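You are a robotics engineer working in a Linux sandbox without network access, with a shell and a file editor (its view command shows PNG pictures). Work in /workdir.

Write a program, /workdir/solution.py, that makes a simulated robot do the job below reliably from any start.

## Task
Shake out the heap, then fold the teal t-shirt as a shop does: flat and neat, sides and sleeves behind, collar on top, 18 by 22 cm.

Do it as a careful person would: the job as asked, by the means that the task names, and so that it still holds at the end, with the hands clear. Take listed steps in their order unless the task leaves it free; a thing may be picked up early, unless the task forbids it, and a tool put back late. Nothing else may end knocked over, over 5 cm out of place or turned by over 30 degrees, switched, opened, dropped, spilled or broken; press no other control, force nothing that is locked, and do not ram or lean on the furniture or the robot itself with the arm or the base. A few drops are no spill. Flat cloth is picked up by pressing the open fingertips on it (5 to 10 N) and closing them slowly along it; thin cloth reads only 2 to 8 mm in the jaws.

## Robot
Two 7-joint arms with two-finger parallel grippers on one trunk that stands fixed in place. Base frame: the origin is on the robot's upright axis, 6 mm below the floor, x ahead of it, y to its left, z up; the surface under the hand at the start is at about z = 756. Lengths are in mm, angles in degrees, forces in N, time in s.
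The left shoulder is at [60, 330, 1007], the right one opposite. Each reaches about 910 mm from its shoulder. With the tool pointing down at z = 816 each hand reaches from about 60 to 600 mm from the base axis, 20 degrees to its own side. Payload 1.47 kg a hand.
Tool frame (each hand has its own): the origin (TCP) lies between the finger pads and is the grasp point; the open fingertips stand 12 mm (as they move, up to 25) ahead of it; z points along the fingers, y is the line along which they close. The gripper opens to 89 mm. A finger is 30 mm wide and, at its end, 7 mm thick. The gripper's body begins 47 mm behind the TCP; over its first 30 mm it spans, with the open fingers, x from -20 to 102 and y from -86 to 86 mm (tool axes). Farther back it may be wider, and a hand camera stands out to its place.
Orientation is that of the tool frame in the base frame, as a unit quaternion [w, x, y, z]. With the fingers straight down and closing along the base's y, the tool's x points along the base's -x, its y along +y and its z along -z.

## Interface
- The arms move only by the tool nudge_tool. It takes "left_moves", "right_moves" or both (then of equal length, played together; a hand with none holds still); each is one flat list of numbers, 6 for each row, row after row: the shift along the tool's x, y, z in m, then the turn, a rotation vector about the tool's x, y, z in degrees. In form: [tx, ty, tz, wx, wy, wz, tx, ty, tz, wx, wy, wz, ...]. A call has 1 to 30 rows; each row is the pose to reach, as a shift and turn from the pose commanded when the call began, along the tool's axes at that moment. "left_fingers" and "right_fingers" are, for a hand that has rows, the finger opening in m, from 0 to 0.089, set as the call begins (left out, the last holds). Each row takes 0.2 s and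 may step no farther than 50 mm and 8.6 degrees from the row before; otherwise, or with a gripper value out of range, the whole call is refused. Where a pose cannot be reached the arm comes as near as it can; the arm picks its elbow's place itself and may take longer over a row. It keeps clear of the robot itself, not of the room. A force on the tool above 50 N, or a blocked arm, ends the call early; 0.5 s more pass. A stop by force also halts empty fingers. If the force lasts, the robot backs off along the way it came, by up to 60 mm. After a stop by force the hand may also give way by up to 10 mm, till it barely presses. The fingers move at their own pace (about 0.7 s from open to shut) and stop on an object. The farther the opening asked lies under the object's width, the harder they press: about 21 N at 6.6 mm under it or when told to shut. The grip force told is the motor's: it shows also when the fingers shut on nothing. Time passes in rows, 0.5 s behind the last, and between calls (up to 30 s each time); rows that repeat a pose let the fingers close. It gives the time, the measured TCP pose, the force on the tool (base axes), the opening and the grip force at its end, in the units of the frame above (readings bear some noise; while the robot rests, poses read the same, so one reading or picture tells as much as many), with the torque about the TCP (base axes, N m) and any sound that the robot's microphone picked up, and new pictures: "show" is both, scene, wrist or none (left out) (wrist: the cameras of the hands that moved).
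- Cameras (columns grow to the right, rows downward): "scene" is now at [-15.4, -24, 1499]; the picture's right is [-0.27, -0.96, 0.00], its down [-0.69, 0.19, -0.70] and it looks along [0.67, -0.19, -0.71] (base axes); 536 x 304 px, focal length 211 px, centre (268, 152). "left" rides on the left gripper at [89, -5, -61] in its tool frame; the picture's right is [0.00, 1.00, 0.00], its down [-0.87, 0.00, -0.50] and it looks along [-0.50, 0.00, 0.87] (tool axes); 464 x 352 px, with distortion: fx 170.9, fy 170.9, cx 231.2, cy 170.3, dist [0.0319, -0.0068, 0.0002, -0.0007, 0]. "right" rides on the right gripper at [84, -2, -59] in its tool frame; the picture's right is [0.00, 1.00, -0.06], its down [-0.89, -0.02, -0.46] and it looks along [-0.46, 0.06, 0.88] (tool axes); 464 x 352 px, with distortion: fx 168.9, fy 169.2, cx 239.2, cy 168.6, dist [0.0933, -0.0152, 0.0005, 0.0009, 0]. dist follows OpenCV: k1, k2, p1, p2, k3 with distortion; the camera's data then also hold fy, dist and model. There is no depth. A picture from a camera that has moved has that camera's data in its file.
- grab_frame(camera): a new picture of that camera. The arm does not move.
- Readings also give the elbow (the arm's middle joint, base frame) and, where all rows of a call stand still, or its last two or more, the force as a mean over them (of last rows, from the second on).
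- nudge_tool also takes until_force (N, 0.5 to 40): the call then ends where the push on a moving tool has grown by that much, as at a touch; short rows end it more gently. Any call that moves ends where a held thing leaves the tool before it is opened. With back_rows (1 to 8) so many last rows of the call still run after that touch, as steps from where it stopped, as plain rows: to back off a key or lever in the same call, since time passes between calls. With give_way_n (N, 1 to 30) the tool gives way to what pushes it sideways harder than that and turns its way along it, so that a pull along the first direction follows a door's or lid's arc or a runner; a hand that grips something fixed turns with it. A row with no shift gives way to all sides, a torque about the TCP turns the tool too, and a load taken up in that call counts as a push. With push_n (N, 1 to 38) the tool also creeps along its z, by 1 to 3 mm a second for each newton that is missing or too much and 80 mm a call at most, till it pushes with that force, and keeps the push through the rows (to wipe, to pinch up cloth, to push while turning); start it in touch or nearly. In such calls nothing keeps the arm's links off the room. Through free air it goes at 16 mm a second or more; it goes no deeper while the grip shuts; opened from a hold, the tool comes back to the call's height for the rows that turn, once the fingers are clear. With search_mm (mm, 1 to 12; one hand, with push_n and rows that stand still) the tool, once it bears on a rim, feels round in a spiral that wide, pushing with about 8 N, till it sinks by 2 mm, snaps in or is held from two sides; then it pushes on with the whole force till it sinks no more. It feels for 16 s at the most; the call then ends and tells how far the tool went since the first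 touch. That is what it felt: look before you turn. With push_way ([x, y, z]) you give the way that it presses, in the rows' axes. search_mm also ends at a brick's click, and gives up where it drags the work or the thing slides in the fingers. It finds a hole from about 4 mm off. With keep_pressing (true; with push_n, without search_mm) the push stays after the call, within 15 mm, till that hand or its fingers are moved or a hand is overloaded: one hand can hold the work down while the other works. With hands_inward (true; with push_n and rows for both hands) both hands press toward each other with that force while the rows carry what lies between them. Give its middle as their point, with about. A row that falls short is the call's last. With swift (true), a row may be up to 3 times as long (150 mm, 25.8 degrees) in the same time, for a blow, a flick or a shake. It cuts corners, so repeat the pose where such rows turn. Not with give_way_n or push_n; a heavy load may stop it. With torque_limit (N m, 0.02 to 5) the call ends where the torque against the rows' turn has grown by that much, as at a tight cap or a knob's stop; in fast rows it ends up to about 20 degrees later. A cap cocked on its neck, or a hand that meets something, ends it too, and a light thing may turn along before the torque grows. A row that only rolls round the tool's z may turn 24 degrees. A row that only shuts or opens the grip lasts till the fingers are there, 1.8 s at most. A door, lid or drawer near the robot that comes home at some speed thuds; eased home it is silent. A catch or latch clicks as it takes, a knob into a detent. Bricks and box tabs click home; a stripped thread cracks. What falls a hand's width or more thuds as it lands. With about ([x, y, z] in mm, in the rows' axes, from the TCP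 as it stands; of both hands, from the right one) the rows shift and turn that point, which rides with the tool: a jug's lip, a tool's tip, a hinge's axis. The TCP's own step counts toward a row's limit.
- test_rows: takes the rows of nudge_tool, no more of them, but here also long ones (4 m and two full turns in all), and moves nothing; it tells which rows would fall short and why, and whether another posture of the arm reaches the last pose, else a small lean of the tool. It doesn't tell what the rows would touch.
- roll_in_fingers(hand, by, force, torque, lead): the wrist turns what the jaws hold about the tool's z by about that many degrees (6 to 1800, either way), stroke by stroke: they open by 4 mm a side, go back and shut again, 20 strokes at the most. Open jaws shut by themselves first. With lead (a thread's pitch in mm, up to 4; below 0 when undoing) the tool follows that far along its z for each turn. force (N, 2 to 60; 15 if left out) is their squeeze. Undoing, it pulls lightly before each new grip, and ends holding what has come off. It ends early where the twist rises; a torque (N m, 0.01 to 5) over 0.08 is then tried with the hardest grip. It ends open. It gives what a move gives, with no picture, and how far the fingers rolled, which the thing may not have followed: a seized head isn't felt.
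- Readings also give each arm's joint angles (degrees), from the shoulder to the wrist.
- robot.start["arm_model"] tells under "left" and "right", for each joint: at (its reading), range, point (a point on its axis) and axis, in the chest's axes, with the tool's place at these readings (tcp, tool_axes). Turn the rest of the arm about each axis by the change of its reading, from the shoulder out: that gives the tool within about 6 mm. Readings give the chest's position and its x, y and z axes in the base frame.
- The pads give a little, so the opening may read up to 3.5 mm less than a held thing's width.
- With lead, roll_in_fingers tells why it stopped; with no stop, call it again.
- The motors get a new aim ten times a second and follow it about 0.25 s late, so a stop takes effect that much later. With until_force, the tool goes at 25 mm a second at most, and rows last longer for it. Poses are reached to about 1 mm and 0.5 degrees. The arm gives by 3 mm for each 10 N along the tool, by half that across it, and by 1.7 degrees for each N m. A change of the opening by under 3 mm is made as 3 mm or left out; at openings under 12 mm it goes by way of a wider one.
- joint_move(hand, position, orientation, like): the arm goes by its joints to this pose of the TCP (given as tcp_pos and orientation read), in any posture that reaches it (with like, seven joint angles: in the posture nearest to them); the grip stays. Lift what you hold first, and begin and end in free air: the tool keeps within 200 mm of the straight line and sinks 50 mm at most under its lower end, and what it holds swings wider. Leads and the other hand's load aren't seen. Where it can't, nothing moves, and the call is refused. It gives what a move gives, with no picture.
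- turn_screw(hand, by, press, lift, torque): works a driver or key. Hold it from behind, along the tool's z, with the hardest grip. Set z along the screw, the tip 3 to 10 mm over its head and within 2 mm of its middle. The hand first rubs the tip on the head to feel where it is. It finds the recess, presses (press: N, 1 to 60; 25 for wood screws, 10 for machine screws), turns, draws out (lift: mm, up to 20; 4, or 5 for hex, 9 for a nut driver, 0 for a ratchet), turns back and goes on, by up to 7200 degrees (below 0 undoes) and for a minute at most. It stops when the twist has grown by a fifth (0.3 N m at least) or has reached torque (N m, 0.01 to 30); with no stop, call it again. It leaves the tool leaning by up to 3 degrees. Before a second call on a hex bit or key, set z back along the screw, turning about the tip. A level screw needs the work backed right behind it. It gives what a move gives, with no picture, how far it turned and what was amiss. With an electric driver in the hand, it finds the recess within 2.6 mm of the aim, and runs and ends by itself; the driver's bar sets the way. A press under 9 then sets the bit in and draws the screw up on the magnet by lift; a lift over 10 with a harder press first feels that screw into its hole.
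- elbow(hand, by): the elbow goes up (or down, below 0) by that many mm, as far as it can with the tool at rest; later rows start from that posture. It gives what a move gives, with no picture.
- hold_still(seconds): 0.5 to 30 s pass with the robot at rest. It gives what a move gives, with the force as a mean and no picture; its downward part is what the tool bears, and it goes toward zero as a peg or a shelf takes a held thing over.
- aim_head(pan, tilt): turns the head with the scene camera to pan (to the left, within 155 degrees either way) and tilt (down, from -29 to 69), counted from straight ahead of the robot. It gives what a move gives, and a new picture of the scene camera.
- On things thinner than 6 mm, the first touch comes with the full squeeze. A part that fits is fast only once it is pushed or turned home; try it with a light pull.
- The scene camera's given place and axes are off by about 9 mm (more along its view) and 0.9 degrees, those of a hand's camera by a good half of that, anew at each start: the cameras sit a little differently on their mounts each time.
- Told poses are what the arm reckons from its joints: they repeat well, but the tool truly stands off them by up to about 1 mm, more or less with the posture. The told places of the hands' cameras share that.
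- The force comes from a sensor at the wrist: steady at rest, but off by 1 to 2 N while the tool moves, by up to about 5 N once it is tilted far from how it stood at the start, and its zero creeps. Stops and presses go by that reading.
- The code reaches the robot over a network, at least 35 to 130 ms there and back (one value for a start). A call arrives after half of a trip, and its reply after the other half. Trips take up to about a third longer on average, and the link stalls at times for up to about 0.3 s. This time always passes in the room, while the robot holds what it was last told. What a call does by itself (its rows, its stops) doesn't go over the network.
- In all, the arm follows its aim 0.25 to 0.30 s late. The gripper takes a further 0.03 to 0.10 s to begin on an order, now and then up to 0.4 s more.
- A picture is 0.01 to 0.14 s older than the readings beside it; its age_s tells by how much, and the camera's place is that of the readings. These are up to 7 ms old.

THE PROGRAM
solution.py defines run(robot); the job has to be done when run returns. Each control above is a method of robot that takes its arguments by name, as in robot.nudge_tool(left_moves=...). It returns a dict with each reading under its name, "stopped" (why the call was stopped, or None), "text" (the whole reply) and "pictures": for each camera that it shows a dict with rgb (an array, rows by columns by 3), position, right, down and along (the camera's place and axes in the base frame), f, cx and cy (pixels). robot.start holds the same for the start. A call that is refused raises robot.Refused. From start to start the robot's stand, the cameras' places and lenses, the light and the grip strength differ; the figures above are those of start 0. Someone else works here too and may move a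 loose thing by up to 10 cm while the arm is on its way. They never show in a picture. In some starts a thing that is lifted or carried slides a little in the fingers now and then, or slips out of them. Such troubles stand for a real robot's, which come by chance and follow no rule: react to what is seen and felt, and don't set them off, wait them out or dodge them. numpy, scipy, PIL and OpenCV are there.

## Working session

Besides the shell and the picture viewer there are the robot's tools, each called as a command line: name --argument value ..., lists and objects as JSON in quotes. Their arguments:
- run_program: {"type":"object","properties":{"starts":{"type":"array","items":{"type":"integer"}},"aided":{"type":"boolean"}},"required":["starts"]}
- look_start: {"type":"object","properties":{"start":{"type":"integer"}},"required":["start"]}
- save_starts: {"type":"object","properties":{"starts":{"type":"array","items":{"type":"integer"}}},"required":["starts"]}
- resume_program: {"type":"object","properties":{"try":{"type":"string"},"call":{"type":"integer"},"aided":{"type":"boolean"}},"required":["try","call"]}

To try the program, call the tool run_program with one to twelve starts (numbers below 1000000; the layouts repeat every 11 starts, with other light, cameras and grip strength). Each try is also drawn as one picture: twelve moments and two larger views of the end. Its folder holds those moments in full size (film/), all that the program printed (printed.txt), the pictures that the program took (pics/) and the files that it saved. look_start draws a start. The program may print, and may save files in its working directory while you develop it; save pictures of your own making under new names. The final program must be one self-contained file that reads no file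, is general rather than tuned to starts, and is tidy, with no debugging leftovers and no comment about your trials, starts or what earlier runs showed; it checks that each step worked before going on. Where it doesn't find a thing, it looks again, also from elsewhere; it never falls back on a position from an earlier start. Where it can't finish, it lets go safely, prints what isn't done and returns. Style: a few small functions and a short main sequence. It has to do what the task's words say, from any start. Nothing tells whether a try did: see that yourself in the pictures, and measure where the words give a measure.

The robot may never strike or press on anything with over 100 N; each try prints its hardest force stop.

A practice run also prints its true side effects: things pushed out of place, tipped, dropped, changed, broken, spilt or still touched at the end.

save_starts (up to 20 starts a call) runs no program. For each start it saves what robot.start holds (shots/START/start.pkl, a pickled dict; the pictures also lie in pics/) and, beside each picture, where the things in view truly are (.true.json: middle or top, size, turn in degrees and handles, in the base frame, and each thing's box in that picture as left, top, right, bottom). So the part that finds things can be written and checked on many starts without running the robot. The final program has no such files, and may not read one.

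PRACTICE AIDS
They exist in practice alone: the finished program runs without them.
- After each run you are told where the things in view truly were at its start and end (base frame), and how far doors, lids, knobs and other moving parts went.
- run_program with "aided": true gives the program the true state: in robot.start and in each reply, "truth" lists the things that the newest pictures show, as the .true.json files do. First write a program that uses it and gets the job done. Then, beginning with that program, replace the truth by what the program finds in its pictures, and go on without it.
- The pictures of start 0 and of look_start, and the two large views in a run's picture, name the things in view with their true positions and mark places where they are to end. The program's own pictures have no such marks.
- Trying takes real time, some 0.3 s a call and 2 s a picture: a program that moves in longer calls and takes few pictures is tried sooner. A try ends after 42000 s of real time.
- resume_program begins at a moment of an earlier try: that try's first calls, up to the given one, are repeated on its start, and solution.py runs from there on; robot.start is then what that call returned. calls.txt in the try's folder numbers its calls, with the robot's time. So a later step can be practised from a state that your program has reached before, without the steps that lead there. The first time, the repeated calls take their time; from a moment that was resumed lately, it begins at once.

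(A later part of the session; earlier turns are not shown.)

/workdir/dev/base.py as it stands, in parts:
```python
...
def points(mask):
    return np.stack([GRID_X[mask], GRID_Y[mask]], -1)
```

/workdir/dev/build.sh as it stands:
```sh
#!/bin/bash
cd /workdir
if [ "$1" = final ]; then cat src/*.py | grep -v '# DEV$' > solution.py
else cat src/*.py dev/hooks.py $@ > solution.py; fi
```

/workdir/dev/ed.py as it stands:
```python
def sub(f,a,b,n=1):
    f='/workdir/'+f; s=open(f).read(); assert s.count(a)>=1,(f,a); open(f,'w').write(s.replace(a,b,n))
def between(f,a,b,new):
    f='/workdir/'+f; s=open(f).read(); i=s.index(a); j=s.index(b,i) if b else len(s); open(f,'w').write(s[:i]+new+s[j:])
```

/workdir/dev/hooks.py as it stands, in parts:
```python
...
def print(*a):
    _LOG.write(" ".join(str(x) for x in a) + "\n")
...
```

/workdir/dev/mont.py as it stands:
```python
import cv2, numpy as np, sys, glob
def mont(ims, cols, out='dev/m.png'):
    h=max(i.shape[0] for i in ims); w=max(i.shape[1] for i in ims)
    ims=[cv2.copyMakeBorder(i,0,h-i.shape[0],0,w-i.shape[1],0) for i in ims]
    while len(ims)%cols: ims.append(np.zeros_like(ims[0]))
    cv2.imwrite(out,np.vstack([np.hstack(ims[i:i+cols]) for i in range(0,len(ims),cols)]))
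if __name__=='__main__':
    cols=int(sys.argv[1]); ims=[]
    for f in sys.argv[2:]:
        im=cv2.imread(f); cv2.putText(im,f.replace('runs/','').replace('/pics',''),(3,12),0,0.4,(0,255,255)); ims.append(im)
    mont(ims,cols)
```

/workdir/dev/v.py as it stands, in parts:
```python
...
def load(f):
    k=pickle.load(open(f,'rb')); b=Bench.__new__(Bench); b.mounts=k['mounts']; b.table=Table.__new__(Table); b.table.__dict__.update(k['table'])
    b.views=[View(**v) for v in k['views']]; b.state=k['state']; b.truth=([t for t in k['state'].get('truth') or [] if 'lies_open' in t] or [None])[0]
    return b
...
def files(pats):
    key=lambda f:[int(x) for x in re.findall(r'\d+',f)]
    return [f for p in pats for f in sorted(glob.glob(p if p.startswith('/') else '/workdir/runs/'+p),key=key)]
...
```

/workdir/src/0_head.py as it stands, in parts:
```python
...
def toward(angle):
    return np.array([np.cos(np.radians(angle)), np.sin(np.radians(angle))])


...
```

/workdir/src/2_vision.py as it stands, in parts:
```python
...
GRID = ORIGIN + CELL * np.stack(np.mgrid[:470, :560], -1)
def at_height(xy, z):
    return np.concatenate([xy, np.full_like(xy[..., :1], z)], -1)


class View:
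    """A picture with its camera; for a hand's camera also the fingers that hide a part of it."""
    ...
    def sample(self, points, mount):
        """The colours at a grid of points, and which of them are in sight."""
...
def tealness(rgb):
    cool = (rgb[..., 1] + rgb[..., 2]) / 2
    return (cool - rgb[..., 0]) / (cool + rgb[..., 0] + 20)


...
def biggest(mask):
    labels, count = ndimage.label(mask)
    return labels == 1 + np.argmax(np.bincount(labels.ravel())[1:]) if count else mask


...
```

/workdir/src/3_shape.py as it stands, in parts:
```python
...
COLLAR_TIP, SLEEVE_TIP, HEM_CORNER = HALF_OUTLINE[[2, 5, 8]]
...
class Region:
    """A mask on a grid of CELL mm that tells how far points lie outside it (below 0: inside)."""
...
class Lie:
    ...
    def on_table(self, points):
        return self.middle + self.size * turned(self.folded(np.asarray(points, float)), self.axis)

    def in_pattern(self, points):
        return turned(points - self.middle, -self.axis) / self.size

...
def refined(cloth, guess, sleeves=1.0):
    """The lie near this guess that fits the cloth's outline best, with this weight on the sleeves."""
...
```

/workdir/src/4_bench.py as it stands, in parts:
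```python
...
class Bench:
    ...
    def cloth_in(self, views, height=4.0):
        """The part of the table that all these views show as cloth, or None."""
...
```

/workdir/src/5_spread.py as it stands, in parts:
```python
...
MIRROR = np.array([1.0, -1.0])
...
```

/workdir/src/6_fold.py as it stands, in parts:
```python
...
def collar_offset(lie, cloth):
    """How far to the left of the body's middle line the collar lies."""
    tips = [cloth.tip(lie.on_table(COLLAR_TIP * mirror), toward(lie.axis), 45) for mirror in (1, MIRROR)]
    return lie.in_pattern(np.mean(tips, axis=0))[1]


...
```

View /workdir/dev/m.png

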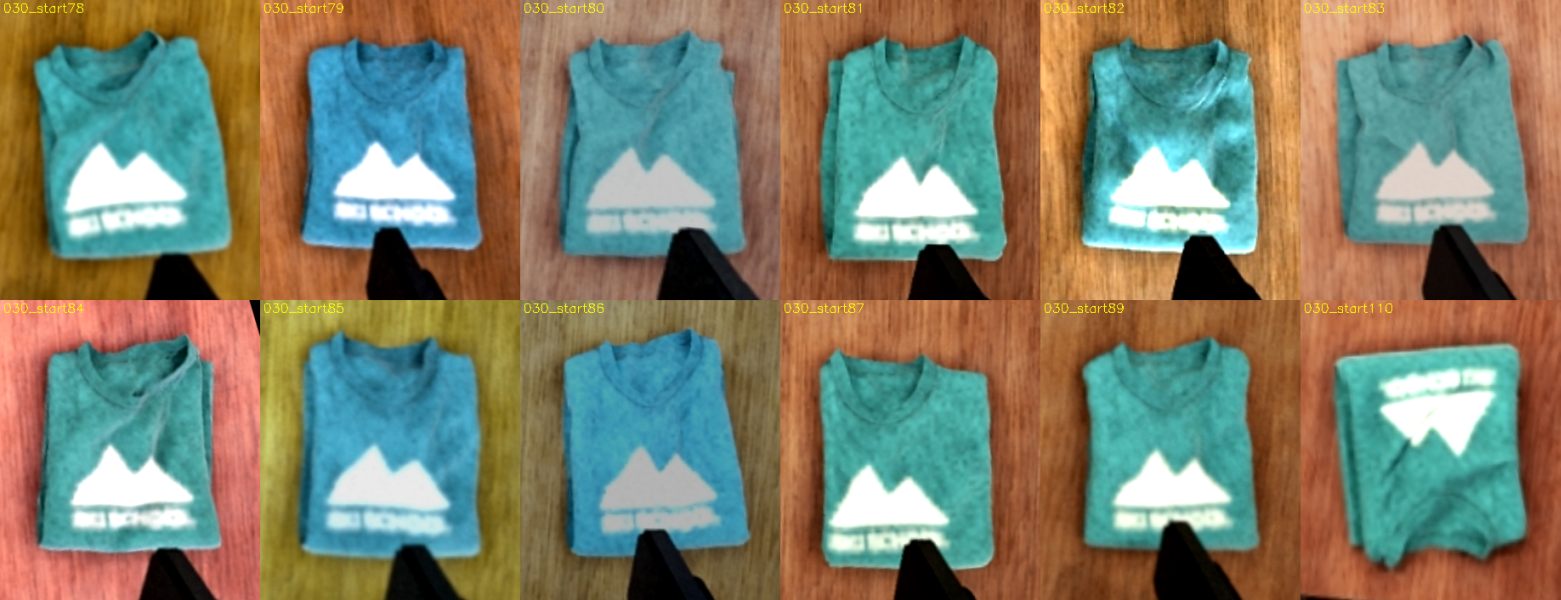

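```bash
cd /workdir && cat > dev/seq.py <<'E'
"""usage: seq.py COLS scale dirs -> all survey views of final-build runs"""
import sys,json; sys.path.insert(0,'/workdir/dev')
from v import *
def view(j):
    p=json.load(open(j)); p={k:(np.array(v,float) if isinstance(v,list) else v) for k,v in p.items()}
    p['rgb']=cv2.imread(j[:-4]+'png')[...,::-1]; return View(p)
T=[]; C=int(sys.argv[1]); S=float(sys.argv[2])
for d in files(sys.argv[3:]):
    row=[]; last=-9
    for j in sorted(glob.glob(f'{d}/pics/*_left.json'))[4:]:
        n=int(j.split('/')[-1][:3])
        if not glob.glob(f'{d}/pics/{n+1:03d}_right.json'): continue
        skip=n-last<6; last=n
        if skip: continue
        X,Y=np.meshgrid(np.arange(800,220,-S),np.arange(300,-300,-S),indexing='ij')
        rgb,seen=view(j).sample(at_height(np.stack([X,Y],-1),760.),np.zeros(6)); im=rgb.astype(np.uint8)[...,::-1].copy()
        cv2.putText(im,f"{d.split('start')[1]} {n}",(3,14),0,0.5,(0,255,255)); row.append(im)
    T+=row+[np.zeros_like(row[0])]*(-len(row)%C)
mont(T,C,'/workdir/dev/m.png')
E
python dev/seq.py 5 2.0 030_start87; cp dev/m.png dev/m2.png; python dev/seq.py 11 4.3 030_start89 030_start110 030_start84
```

```text
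(no output)
```

View /workdir/dev/m2.png

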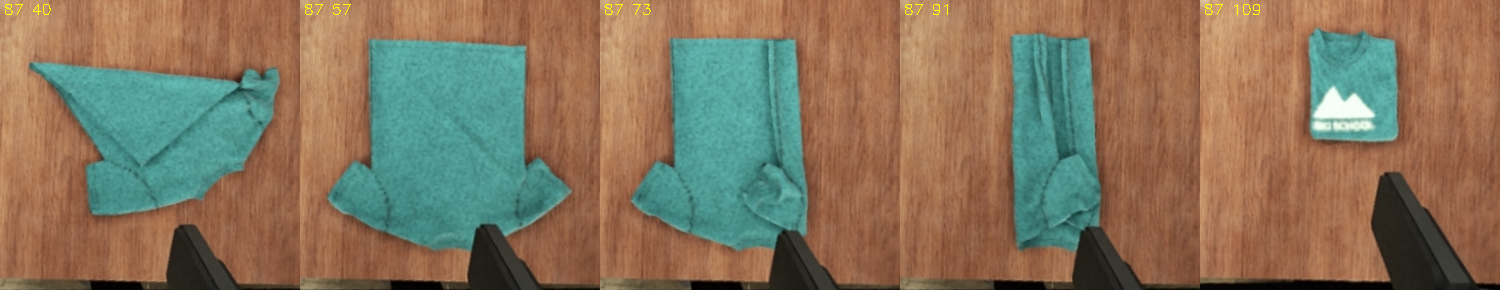

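View /workdir/dev/m.png

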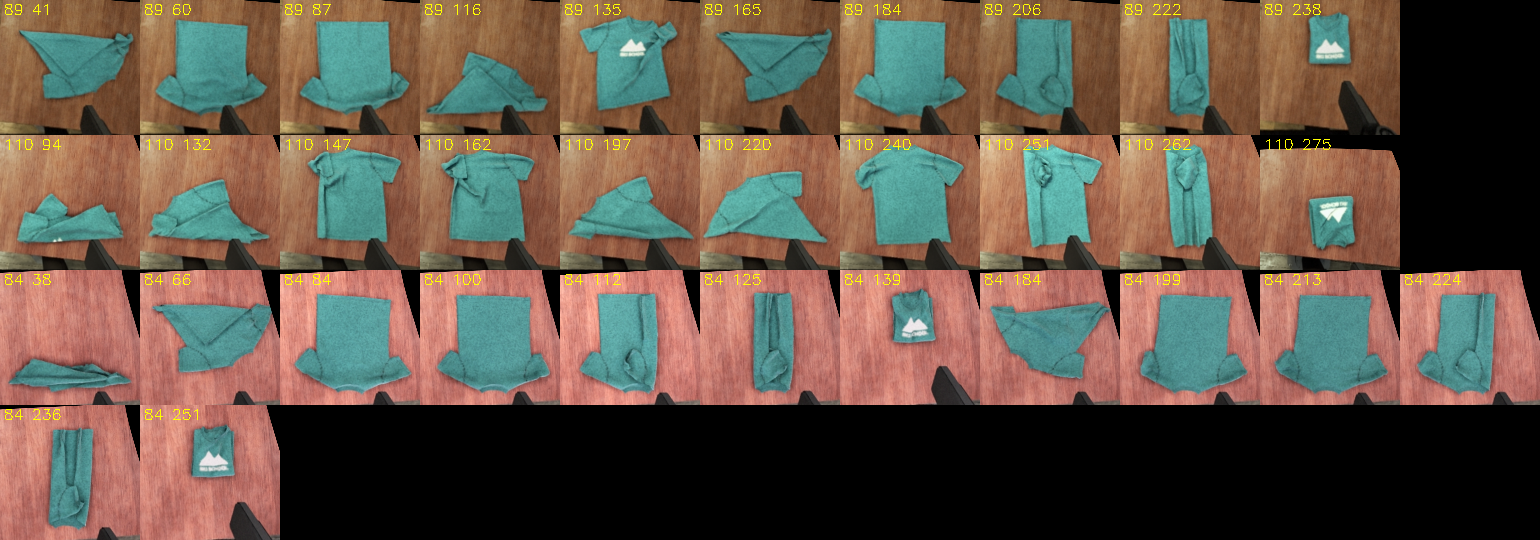

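```bash
cd /workdir && cat > dev/t_col.py <<'E'
import sys,json; sys.path.insert(0,'/workdir/dev')
from v import *
def est(cloth):
    lie=refined(cloth,[*cloth.points.mean(0),0,1,1000,0],0); l2=refined(cloth,[*cloth.points.mean(0),180,1,1000,0],0)
    lie=min(lie,l2,key=lambda l:l.error); lie=refined(cloth,lie.values,0)
    p=lie.in_pattern(cloth.points)
    return lie,[collar_offset(lie,cloth)]+[p[p[:,0]>a,1].mean() for a in (160,180,190)]
R=[]
for d in files(['02[36789]_start*']):
    fs=files([d+'/k*.pkl']); k=[i for i,f in enumerate(fs) if 'side1' in f]
    if not k: continue
    b=load(fs[k[0]-1]); lie,e=est(b.cloth_in(b.views)); R.append([lie.in_pattern(np.array(b.truth['neck'][:2]))[1]]+e)
R=np.array(R); print(len(R),'true mean/sd/min/max',R[:,0].mean().round(1),R[:,0].std().round(1),R[:,0].min().round(1),R[:,0].max().round(1))
for n,c in zip(('tips','c160','c180','c190','clip10','median'),[*R[:,1:].T,np.clip(R[:,1],-10,10),np.median([R[:,1],R[:,4],0*R[:,1]],axis=0)]):
    e=c-R[:,0]; print(n,e.mean().round(1),e.std().round(1),np.abs(e).max().round(1),'range',c.min().round(),c.max().round())
def view(j):
    p=json.load(open(j)); p={k:(np.array(v,float) if isinstance(v,list) else v) for k,v in p.items()}
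    p['rgb']=cv2.imread(j[:-4]+'png')[...,::-1]; return View(p)
T=[]
for j in sorted(glob.glob('runs/030_start87/pics/0[56][0-9]_[lr]*.json'))[-4:]:
    rgb,seen=view(j).sample(at_height(GRID,757.),np.zeros(6)); m=biggest(ndimage.binary_fill_holes(seen&(tealness(rgb)>0.08)&(GRID[...,0]<850)&(GRID[...,0]>240)))
    print(j[-14:],np.round(est(Region(m))[1],1))
E
python dev/t_col.py
```

```text
55 true mean/sd/min/max 6.9 7.3 -10.9 15.9
tips -1.2 1.6 4.9 range -9.0 15.0
c160 -7.6 7.0 21.2 range -13.0 19.0
c180 -5.4 5.9 17.0 range -13.0 22.0
c190 -4.4 5.6 16.5 range -13.0 23.0
clip10 -1.9 2.1 5.9 range -9.0 10.0
median -4.5 4.5 15.9 range -9.0 14.0
/057_left.json [ 24.2 -11.   -6.4   2.3]
058_right.json [24.8  5.4 13.8 17.3]
/060_left.json [25.5  2.2 10.5 14.8]
061_right.json [ -1.3 -37.8 -37.8 -31.7]
```

```bash
cd /workdir && PYTHONPATH=dev python - <<'E'
from ed import *
f='src/6_fold.py'
sub(f,'''    """How far to the left of the body's middle line the collar lies."""
    tips = [cloth.tip(lie.on_table(COLLAR_TIP * mirror), toward(lie.axis), 45) for mirror in (1, MIRROR)]
    return lie.in_pattern(np.mean(tips, axis=0))[1]
''','''    """How far to the left of the body's middle line the collar lies; where its tips disagree, the lesser offset."""
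    offsets = [lie.in_pattern(cloth.tip(lie.on_table(tip), toward(lie.axis), 45))[1] - tip[1]
               for tip in (COLLAR_TIP, COLLAR_TIP * MIRROR)]
    return np.mean(offsets) if np.ptp(offsets) < 16 else min(offsets, key=abs)
''')
E
python dev/t_col.py | grep -v "^c1\|^clip\|^median"
```

```text
55 true mean/sd/min/max 6.9 7.3 -10.9 15.9
tips -1.2 1.6 4.9 range -9.0 15.0
/057_left.json [  7.7 -11.   -6.4   2.3]
058_right.json [13.6  5.4 13.8 17.3]
/060_left.json [13.2  2.2 10.5 14.8]
061_right.json [ 43.7 -37.8 -37.8 -31.7]
```

```bash
cd /workdir && PYTHONPATH=dev python - <<'E'
from ed import *
sub('src/6_fold.py',"    return np.mean(offsets) if np.ptp(offsets) < 16 else min(offsets, key=abs)\n","    return np.clip(np.mean(offsets) if np.ptp(offsets) < 16 else min(offsets, key=abs), -16, 16)\n")
E
dev/build.sh && for f in 0 1; do timeout 250 python dev/mock.py 1 $f | tail -2; done; dev/build.sh final; awk 'length>120{print FILENAME": "FNR": "length}' solution.py; grep -n "keep(\|say(\|note_\|DEV\|open(\|snap(\|V\[" solution.py
python - <<'E'
import ast,re,collections
s=open('/workdir/solution.py').read(); t=ast.parse(s); c=collections.Counter(re.findall(r'\w+',s))
names={n.name for n in ast.walk(t) if isinstance(n,(ast.FunctionDef,ast.ClassDef))}|{n.id for n in ast.walk(t) if isinstance(n,ast.Name) and isinstance(n.ctx,ast.Store)}
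print('used once:',[n for n in names if c[n]==1])
for f in ast.walk(t):
    if isinstance(f,ast.FunctionDef):
        st={n.id for n in ast.walk(f) if isinstance(n,ast.Name) and isinstance(n.ctx,ast.Store)}|{a.arg for a in f.args.args}; ld={n.id for n in ast.walk(f) if isinstance(n,ast.Name) and isinstance(n.ctx,ast.Load)}
        if st-ld-{'_','self'}: print(f.name,st-ld)
E
grep -n "print(" solution.py; cp solution.py dev/old/final_v15.py; md5sum solution.py
```

```text
Folded to 178 by 218 mm, 35 mm high, filling 100% of that rectangle

Folded to 179 by 220 mm, 35 mm high, filling 99% of that rectangle

used once: []
1091:            print("Folded to", measures)
1096:            print("A step failed:", trouble)
1107:        print("Not done: the shirt is neither shaken out nor folded;", trouble)
1112:        print("Not done: the shirt isn't folded flat and to size;", trouble)
116497a57dd438c45cb68e12d07ccd47  solution.py
```

```bash
cd /workdir && md5sum solution.py dev/old/final_v15.py dev/old/final_v14.py && wc -l solution.py && diff dev/old/final_v14.py solution.py
```

```text
116497a57dd438c45cb68e12d07ccd47  solution.py
116497a57dd438c45cb68e12d07ccd47  dev/old/final_v15.py
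a1dd3445ee837a16f313986b3e940a05  dev/old/final_v14.py
1114 solution.py
1019,1021c1019,1022
<     """How far to the left of the body's middle line the collar lies."""
<     tips = [cloth.tip(lie.on_table(COLLAR_TIP * mirror), toward(lie.axis), 45) for mirror in (1, MIRROR)]
<     return lie.in_pattern(np.mean(tips, axis=0))[1]
---
>     """How far to the left of the body's middle line the collar lies; where its tips disagree, the lesser offset."""
>     offsets = [lie.in_pattern(cloth.tip(lie.on_table(tip), toward(lie.axis), 45))[1] - tip[1]
>                for tip in (COLLAR_TIP, COLLAR_TIP * MIRROR)]
>     return np.clip(np.mean(offsets) if np.ptp(offsets) < 16 else min(offsets, key=abs), -16, 16)
```

run_program --starts '[90,91,92,93,94,95,96,97,98,100,101,121]' --aided false

```text
start 90: the program ran to its end; ended at 152 s after 85 calls; force stops 0; side effects: none; picture: runs/031_start90/film.png
truly, at the start (base frame, mm): teal t-shirt middle [616.0, -117.0, 785.0], its own corners (two of the hem, then the upper outer ends) [[536.0, -133.0, 753.0], [606.0, -112.0, 753.0], [673.0, -211.0, 753.0], [550.0, -49.0, 753.0]], the middle of its top edge [703.0, -129.0, 755.0], 20% lying open
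truly, at the end (base frame, mm): teal t-shirt middle [623.0, 1.0, 766.0], its own corners (two of the hem, then the upper outer ends) [[711.0, 3.0, 768.0], [707.0, -32.0, 760.0], [636.0, 36.0, 777.0], [627.0, -6.0, 757.0]], the middle of its top edge [738.0, 2.0, 754.0], 26% lying open
Folded to 178 by 226 mm, 36 mm high, filling 92% of that rectangle

start 91: the program ran to its end; ended at 972 s after 586 calls; force stops 0; side effects: none; picture: runs/031_start91/film.png
truly, at the start (base frame, mm): teal t-shirt middle [616.0, -201.0, 790.0], its own corners (two of the hem, then the upper outer ends) [[535.0, -198.0, 758.0], [607.0, -194.0, 758.0], [650.0, -306.0, 758.0], [568.0, -119.0, 758.0]], the middle of its top edge [698.0, -233.0, 760.0], 20% lying open
truly, at the end (base frame, mm): teal t-shirt middle [647.0, -3.0, 770.0], its own corners (two of the hem, then the upper outer ends) [[742.0, 52.0, 777.0], [737.0, -30.0, 775.0], [654.0, 43.0, 774.0], [655.0, -5.0, 762.0]], the middle of its top edge [750.0, 17.0, 763.0], 27% lying open
A step failed: the second side isn't folded straight
A step failed: the shirt could not be spread flat
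A step failed: the shirt could not be spread flat
Folded to 186 by 220 mm, 39 mm high, filling 93% of that rectangle

start 92: the program ran to its end; ended at 142 s after 85 calls; force stops 0; side effects: none; picture: runs/031_start92/film.png
truly, at the start (base frame, mm): teal t-shirt middle [600.0, -184.0, 792.0], its own corners (two of the hem, then the upper outer ends) [[519.0, -192.0, 760.0], [590.0, -179.0, 760.0], [646.0, -284.0, 760.0], [542.0, -109.0, 760.0]], the middle of its top edge [685.0, -206.0, 762.0], 20% lying open
truly, at the end (base frame, mm): teal t-shirt middle [600.0, -11.0, 772.0], its own corners (two of the hem, then the upper outer ends) [[685.0, -14.0, 774.0], [689.0, -42.0, 771.0], [606.0, 5.0, 775.0], [620.0, -51.0, 768.0]], the middle of its top edge [705.0, -17.0, 763.0], 26% lying open
Folded to 184 by 214 mm, 33 mm high, filling 94% of that rectangle

start 93: the program ran to its end; ended at 151 s after 86 calls; force stops 0; side effects: none; picture: runs/031_start93/film.png
truly, at the start (base frame, mm): teal t-shirt middle [609.0, -191.0, 780.0], its own corners (two of the hem, then the upper outer ends) [[690.0, -179.0, 748.0], [619.0, -196.0, 748.0], [559.0, -92.0, 748.0], [670.0, -263.0, 748.0]], the middle of its top edge [523.0, -172.0, 750.0], 20% lying open
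truly, at the end (base frame, mm): teal t-shirt middle [611.0, -9.0, 761.0], its own corners (two of the hem, then the upper outer ends) [[696.0, -12.0, 760.0], [694.0, -36.0, 756.0], [614.0, 36.0, 763.0], [612.0, -42.0, 761.0]], the middle of its top edge [726.0, -15.0, 748.0], 25% lying open
Folded to 175 by 227 mm, 33 mm high, filling 92% of that rectangle

start 94: the program ran to its end; ended at 165 s after 97 calls; force stops 0; side effects: none; picture: runs/031_start94/film.png
truly, at the start (base frame, mm): teal t-shirt middle [602.0, -182.0, 780.0], its own corners (two of the hem, then the upper outer ends) [[682.0, -170.0, 748.0], [612.0, -187.0, 748.0], [551.0, -84.0, 748.0], [663.0, -254.0, 748.0]], the middle of its top edge [516.0, -164.0, 750.0], 20% lying open
truly, at the end (base frame, mm): teal t-shirt middle [616.0, -15.0, 760.0], its own corners (two of the hem, then the upper outer ends) [[708.0, -21.0, 763.0], [703.0, -42.0, 755.0], [629.0, 16.0, 765.0], [616.0, -46.0, 760.0]], the middle of its top edge [728.0, -12.0, 748.0], 25% lying open
Folded to 176 by 222 mm, 36 mm high, filling 93% of that rectangle

start 95: the program ran to its end; ended at 154 s after 86 calls; force stops 0; side effects: none; picture: runs/031_start95/film.png
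truly, at the start (base frame, mm): teal t-shirt middle [602.0, -129.0, 782.0], its own corners (two of the hem, then the upper outer ends) [[523.0, -144.0, 751.0], [592.0, -125.0, 751.0], [658.0, -225.0, 750.0], [539.0, -60.0, 750.0]], the middle of its top edge [690.0, -143.0, 752.0], 20% lying open
truly, at the end (base frame, mm): teal t-shirt middle [601.0, 3.0, 763.0], its own corners (two of the hem, then the upper outer ends) [[698.0, 15.0, 764.0], [679.0, -15.0, 760.0], [613.0, 36.0, 762.0], [608.0, -31.0, 766.0]], the middle of its top edge [717.0, 19.0, 762.0], 25% lying open
Folded to 173 by 220 mm, 39 mm high, filling 93% of that rectangle

start 96: the program ran to its end; ended at 135 s after 85 calls; force stops 0; side effects: none; picture: runs/031_start96/film.png
truly, at the start (base frame, mm): teal t-shirt middle [572.0, -233.0, 788.0], its own corners (two of the hem, then the upper outer ends) [[653.0, -230.0, 756.0], [581.0, -239.0, 756.0], [532.0, -130.0, 756.0], [624.0, -311.0, 756.0]], the middle of its top edge [488.0, -205.0, 758.0], 20% lying open
truly, at the end (base frame, mm): teal t-shirt middle [599.0, -10.0, 768.0], its own corners (two of the hem, then the upper outer ends) [[689.0, -10.0, 767.0], [683.0, -46.0, 765.0], [607.0, 34.0, 770.0], [598.0, -54.0, 765.0]], the middle of its top edge [703.0, -20.0, 757.0], 25% lying open
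Folded to 179 by 220 mm, 34 mm high, filling 92% of that rectangle

start 97: the program ran to its end; ended at 337 s after 187 calls; force stops 0; side effects: none; picture: runs/031_start97/film.png
truly, at the start (base frame, mm): teal t-shirt middle [561.0, -248.0, 780.0], its own corners (two of the hem, then the upper outer ends) [[642.0, -248.0, 748.0], [570.0, -254.0, 748.0], [524.0, -144.0, 748.0], [611.0, -328.0, 748.0]], the middle of its top edge [478.0, -218.0, 750.0], 20% lying open
truly, at the end (base frame, mm): teal t-shirt middle [613.0, 12.0, 760.0], its own corners (two of the hem, then the upper outer ends) [[704.0, 23.0, 759.0], [697.0, -9.0, 759.0], [631.0, 55.0, 760.0], [618.0, 14.0, 751.0]], the middle of its top edge [722.0, 17.0, 748.0], 25% lying open
Folded to 176 by 225 mm, 44 mm high, filling 92% of that rectangle
Folded to 176 by 220 mm, 32 mm high, filling 93% of that rectangle

start 98: the program ran to its end; ended at 156 s after 88 calls; force stops 0; side effects: none; picture: runs/031_start98/film.png
truly, at the start (base frame, mm): teal t-shirt middle [593.0, -212.0, 785.0], its own corners (two of the hem, then the upper outer ends) [[512.0, -217.0, 753.0], [584.0, -206.0, 753.0], [636.0, -314.0, 753.0], [538.0, -135.0, 753.0]], the middle of its top edge [678.0, -237.0, 755.0], 20% lying open
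truly, at the end (base frame, mm): teal t-shirt middle [611.0, -5.0, 766.0], its own corners (two of the hem, then the upper outer ends) [[700.0, 2.0, 767.0], [689.0, -28.0, 762.0], [621.0, 38.0, 770.0], [611.0, -36.0, 760.0]], the middle of its top edge [722.0, 2.0, 754.0], 25% lying open
Folded to 172 by 230 mm, 39 mm high, filling 90% of that rectangle

start 100: the program ran to its end; ended at 278 s after 157 calls; force stops 0; side effects: none; picture: runs/031_start100/film.png
truly, at the start (base frame, mm): teal t-shirt middle [576.0, -271.0, 787.0], its own corners (two of the hem, then the upper outer ends) [[495.0, -270.0, 755.0], [567.0, -265.0, 755.0], [610.0, -376.0, 755.0], [528.0, -190.0, 755.0]], the middle of its top edge [659.0, -303.0, 757.0], 20% lying open
truly, at the end (base frame, mm): teal t-shirt middle [617.0, 17.0, 766.0], its own corners (two of the hem, then the upper outer ends) [[704.0, 37.0, 763.0], [706.0, -9.0, 768.0], [638.0, 27.0, 763.0], [642.0, -4.0, 760.0]], the middle of its top edge [717.0, 8.0, 756.0], 26% lying open
Folded to 183 by 221 mm, 32 mm high, filling 90% of that rectangle

start 101: the program ran to its end; ended at 357 s after 201 calls; force stops 0; side effects: none; picture: runs/031_start101/film.png
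truly, at the start (base frame, mm): teal t-shirt middle [616.0, -117.0, 785.0], its own corners (two of the hem, then the upper outer ends) [[536.0, -133.0, 753.0], [606.0, -112.0, 753.0], [673.0, -211.0, 753.0], [550.0, -49.0, 753.0]], the middle of its top edge [703.0, -129.0, 755.0], 20% lying open
truly, at the end (base frame, mm): teal t-shirt middle [403.0, -3.0, 764.0], its own corners (two of the hem, then the upper outer ends) [[311.0, -14.0, 760.0], [303.0, 31.0, 763.0], [388.0, -47.0, 765.0], [395.0, 34.0, 764.0]], the middle of its top edge [295.0, 12.0, 761.0], 26% lying open
Folded to 181 by 218 mm, 34 mm high, filling 95% of that rectangle

start 121: the program ran to its end; ended at 170 s after 102 calls; force stops 0; side effects: none; picture: runs/031_start121/film.png
truly, at the start (base frame, mm): teal t-shirt middle [615.0, -243.0, 793.0], its own corners (two of the hem, then the upper outer ends) [[541.0, -202.0, 757.0], [579.0, -228.0, 758.0], [669.0, -261.0, 757.0], [576.0, -170.0, 757.0]], the middle of its top edge [630.0, -207.0, 757.0], 17% lying open
truly, at the end (base frame, mm): teal t-shirt middle [429.0, 2.0, 768.0], its own corners (two of the hem, then the upper outer ends) [[339.0, -38.0, 769.0], [334.0, 34.0, 770.0], [412.0, -34.0, 770.0], [407.0, 39.0, 770.0]], the middle of its top edge [328.0, 0.0, 758.0], 26% lying open
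Folded to 187 by 221 mm, 32 mm high, filling 92% of that rectangle
```

```bash
cd /workdir && python dev/fin.py 6 031 -n && ls -la dev/m.png
```

```text
-rw-r--r-- 1 agent agent 1841190 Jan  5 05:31 dev/m.png
```

View /workdir/dev/m.png

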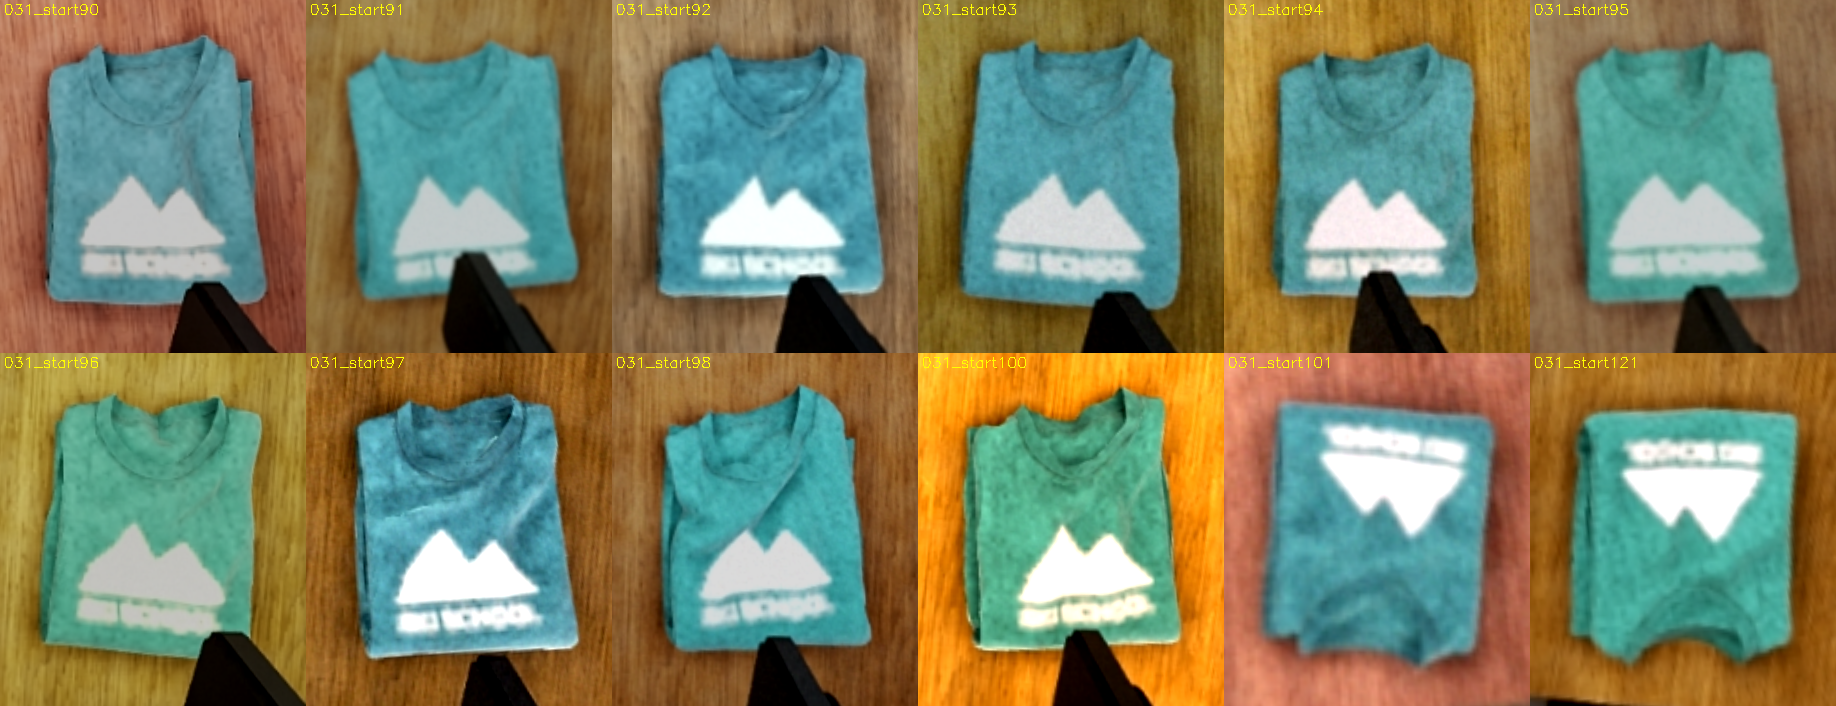

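```bash
cd /workdir && cat dev/seq.py && ls runs/031_start91/pics | wc -l && python dev/seq.py 11 4.3 031_start91 && cp dev/m.png dev/m_s91.png
```

```text
"""usage: seq.py COLS scale dirs -> all survey views of final-build runs"""
import sys,json; sys.path.insert(0,'/workdir/dev')
from v import *
def view(j):
    p=json.load(open(j)); p={k:(np.array(v,float) if isinstance(v,list) else v) for k,v in p.items()}
    p['rgb']=cv2.imread(j[:-4]+'png')[...,::-1]; return View(p)
T=[]; C=int(sys.argv[1]); S=float(sys.argv[2])
for d in files(sys.argv[3:]):
    row=[]; last=-9
    for j in sorted(glob.glob(f'{d}/pics/*_left.json'))[4:]:
        n=int(j.split('/')[-1][:3])
        if not glob.glob(f'{d}/pics/{n+1:03d}_right.json'): continue
        skip=n-last<6; last=n
        if skip: continue
        X,Y=np.meshgrid(np.arange(800,220,-S),np.arange(300,-300,-S),indexing='ij')
        rgb,seen=view(j).sample(at_height(np.stack([X,Y],-1),760.),np.zeros(6)); im=rgb.astype(np.uint8)[...,::-1].copy()
        cv2.putText(im,f"{d.split('start')[1]} {n}",(3,14),0,0.5,(0,255,255)); row.append(im)
    T+=row+[np.zeros_like(row[0])]*(-len(row)%C)
mont(T,C,'/workdir/dev/m.png')
352
```

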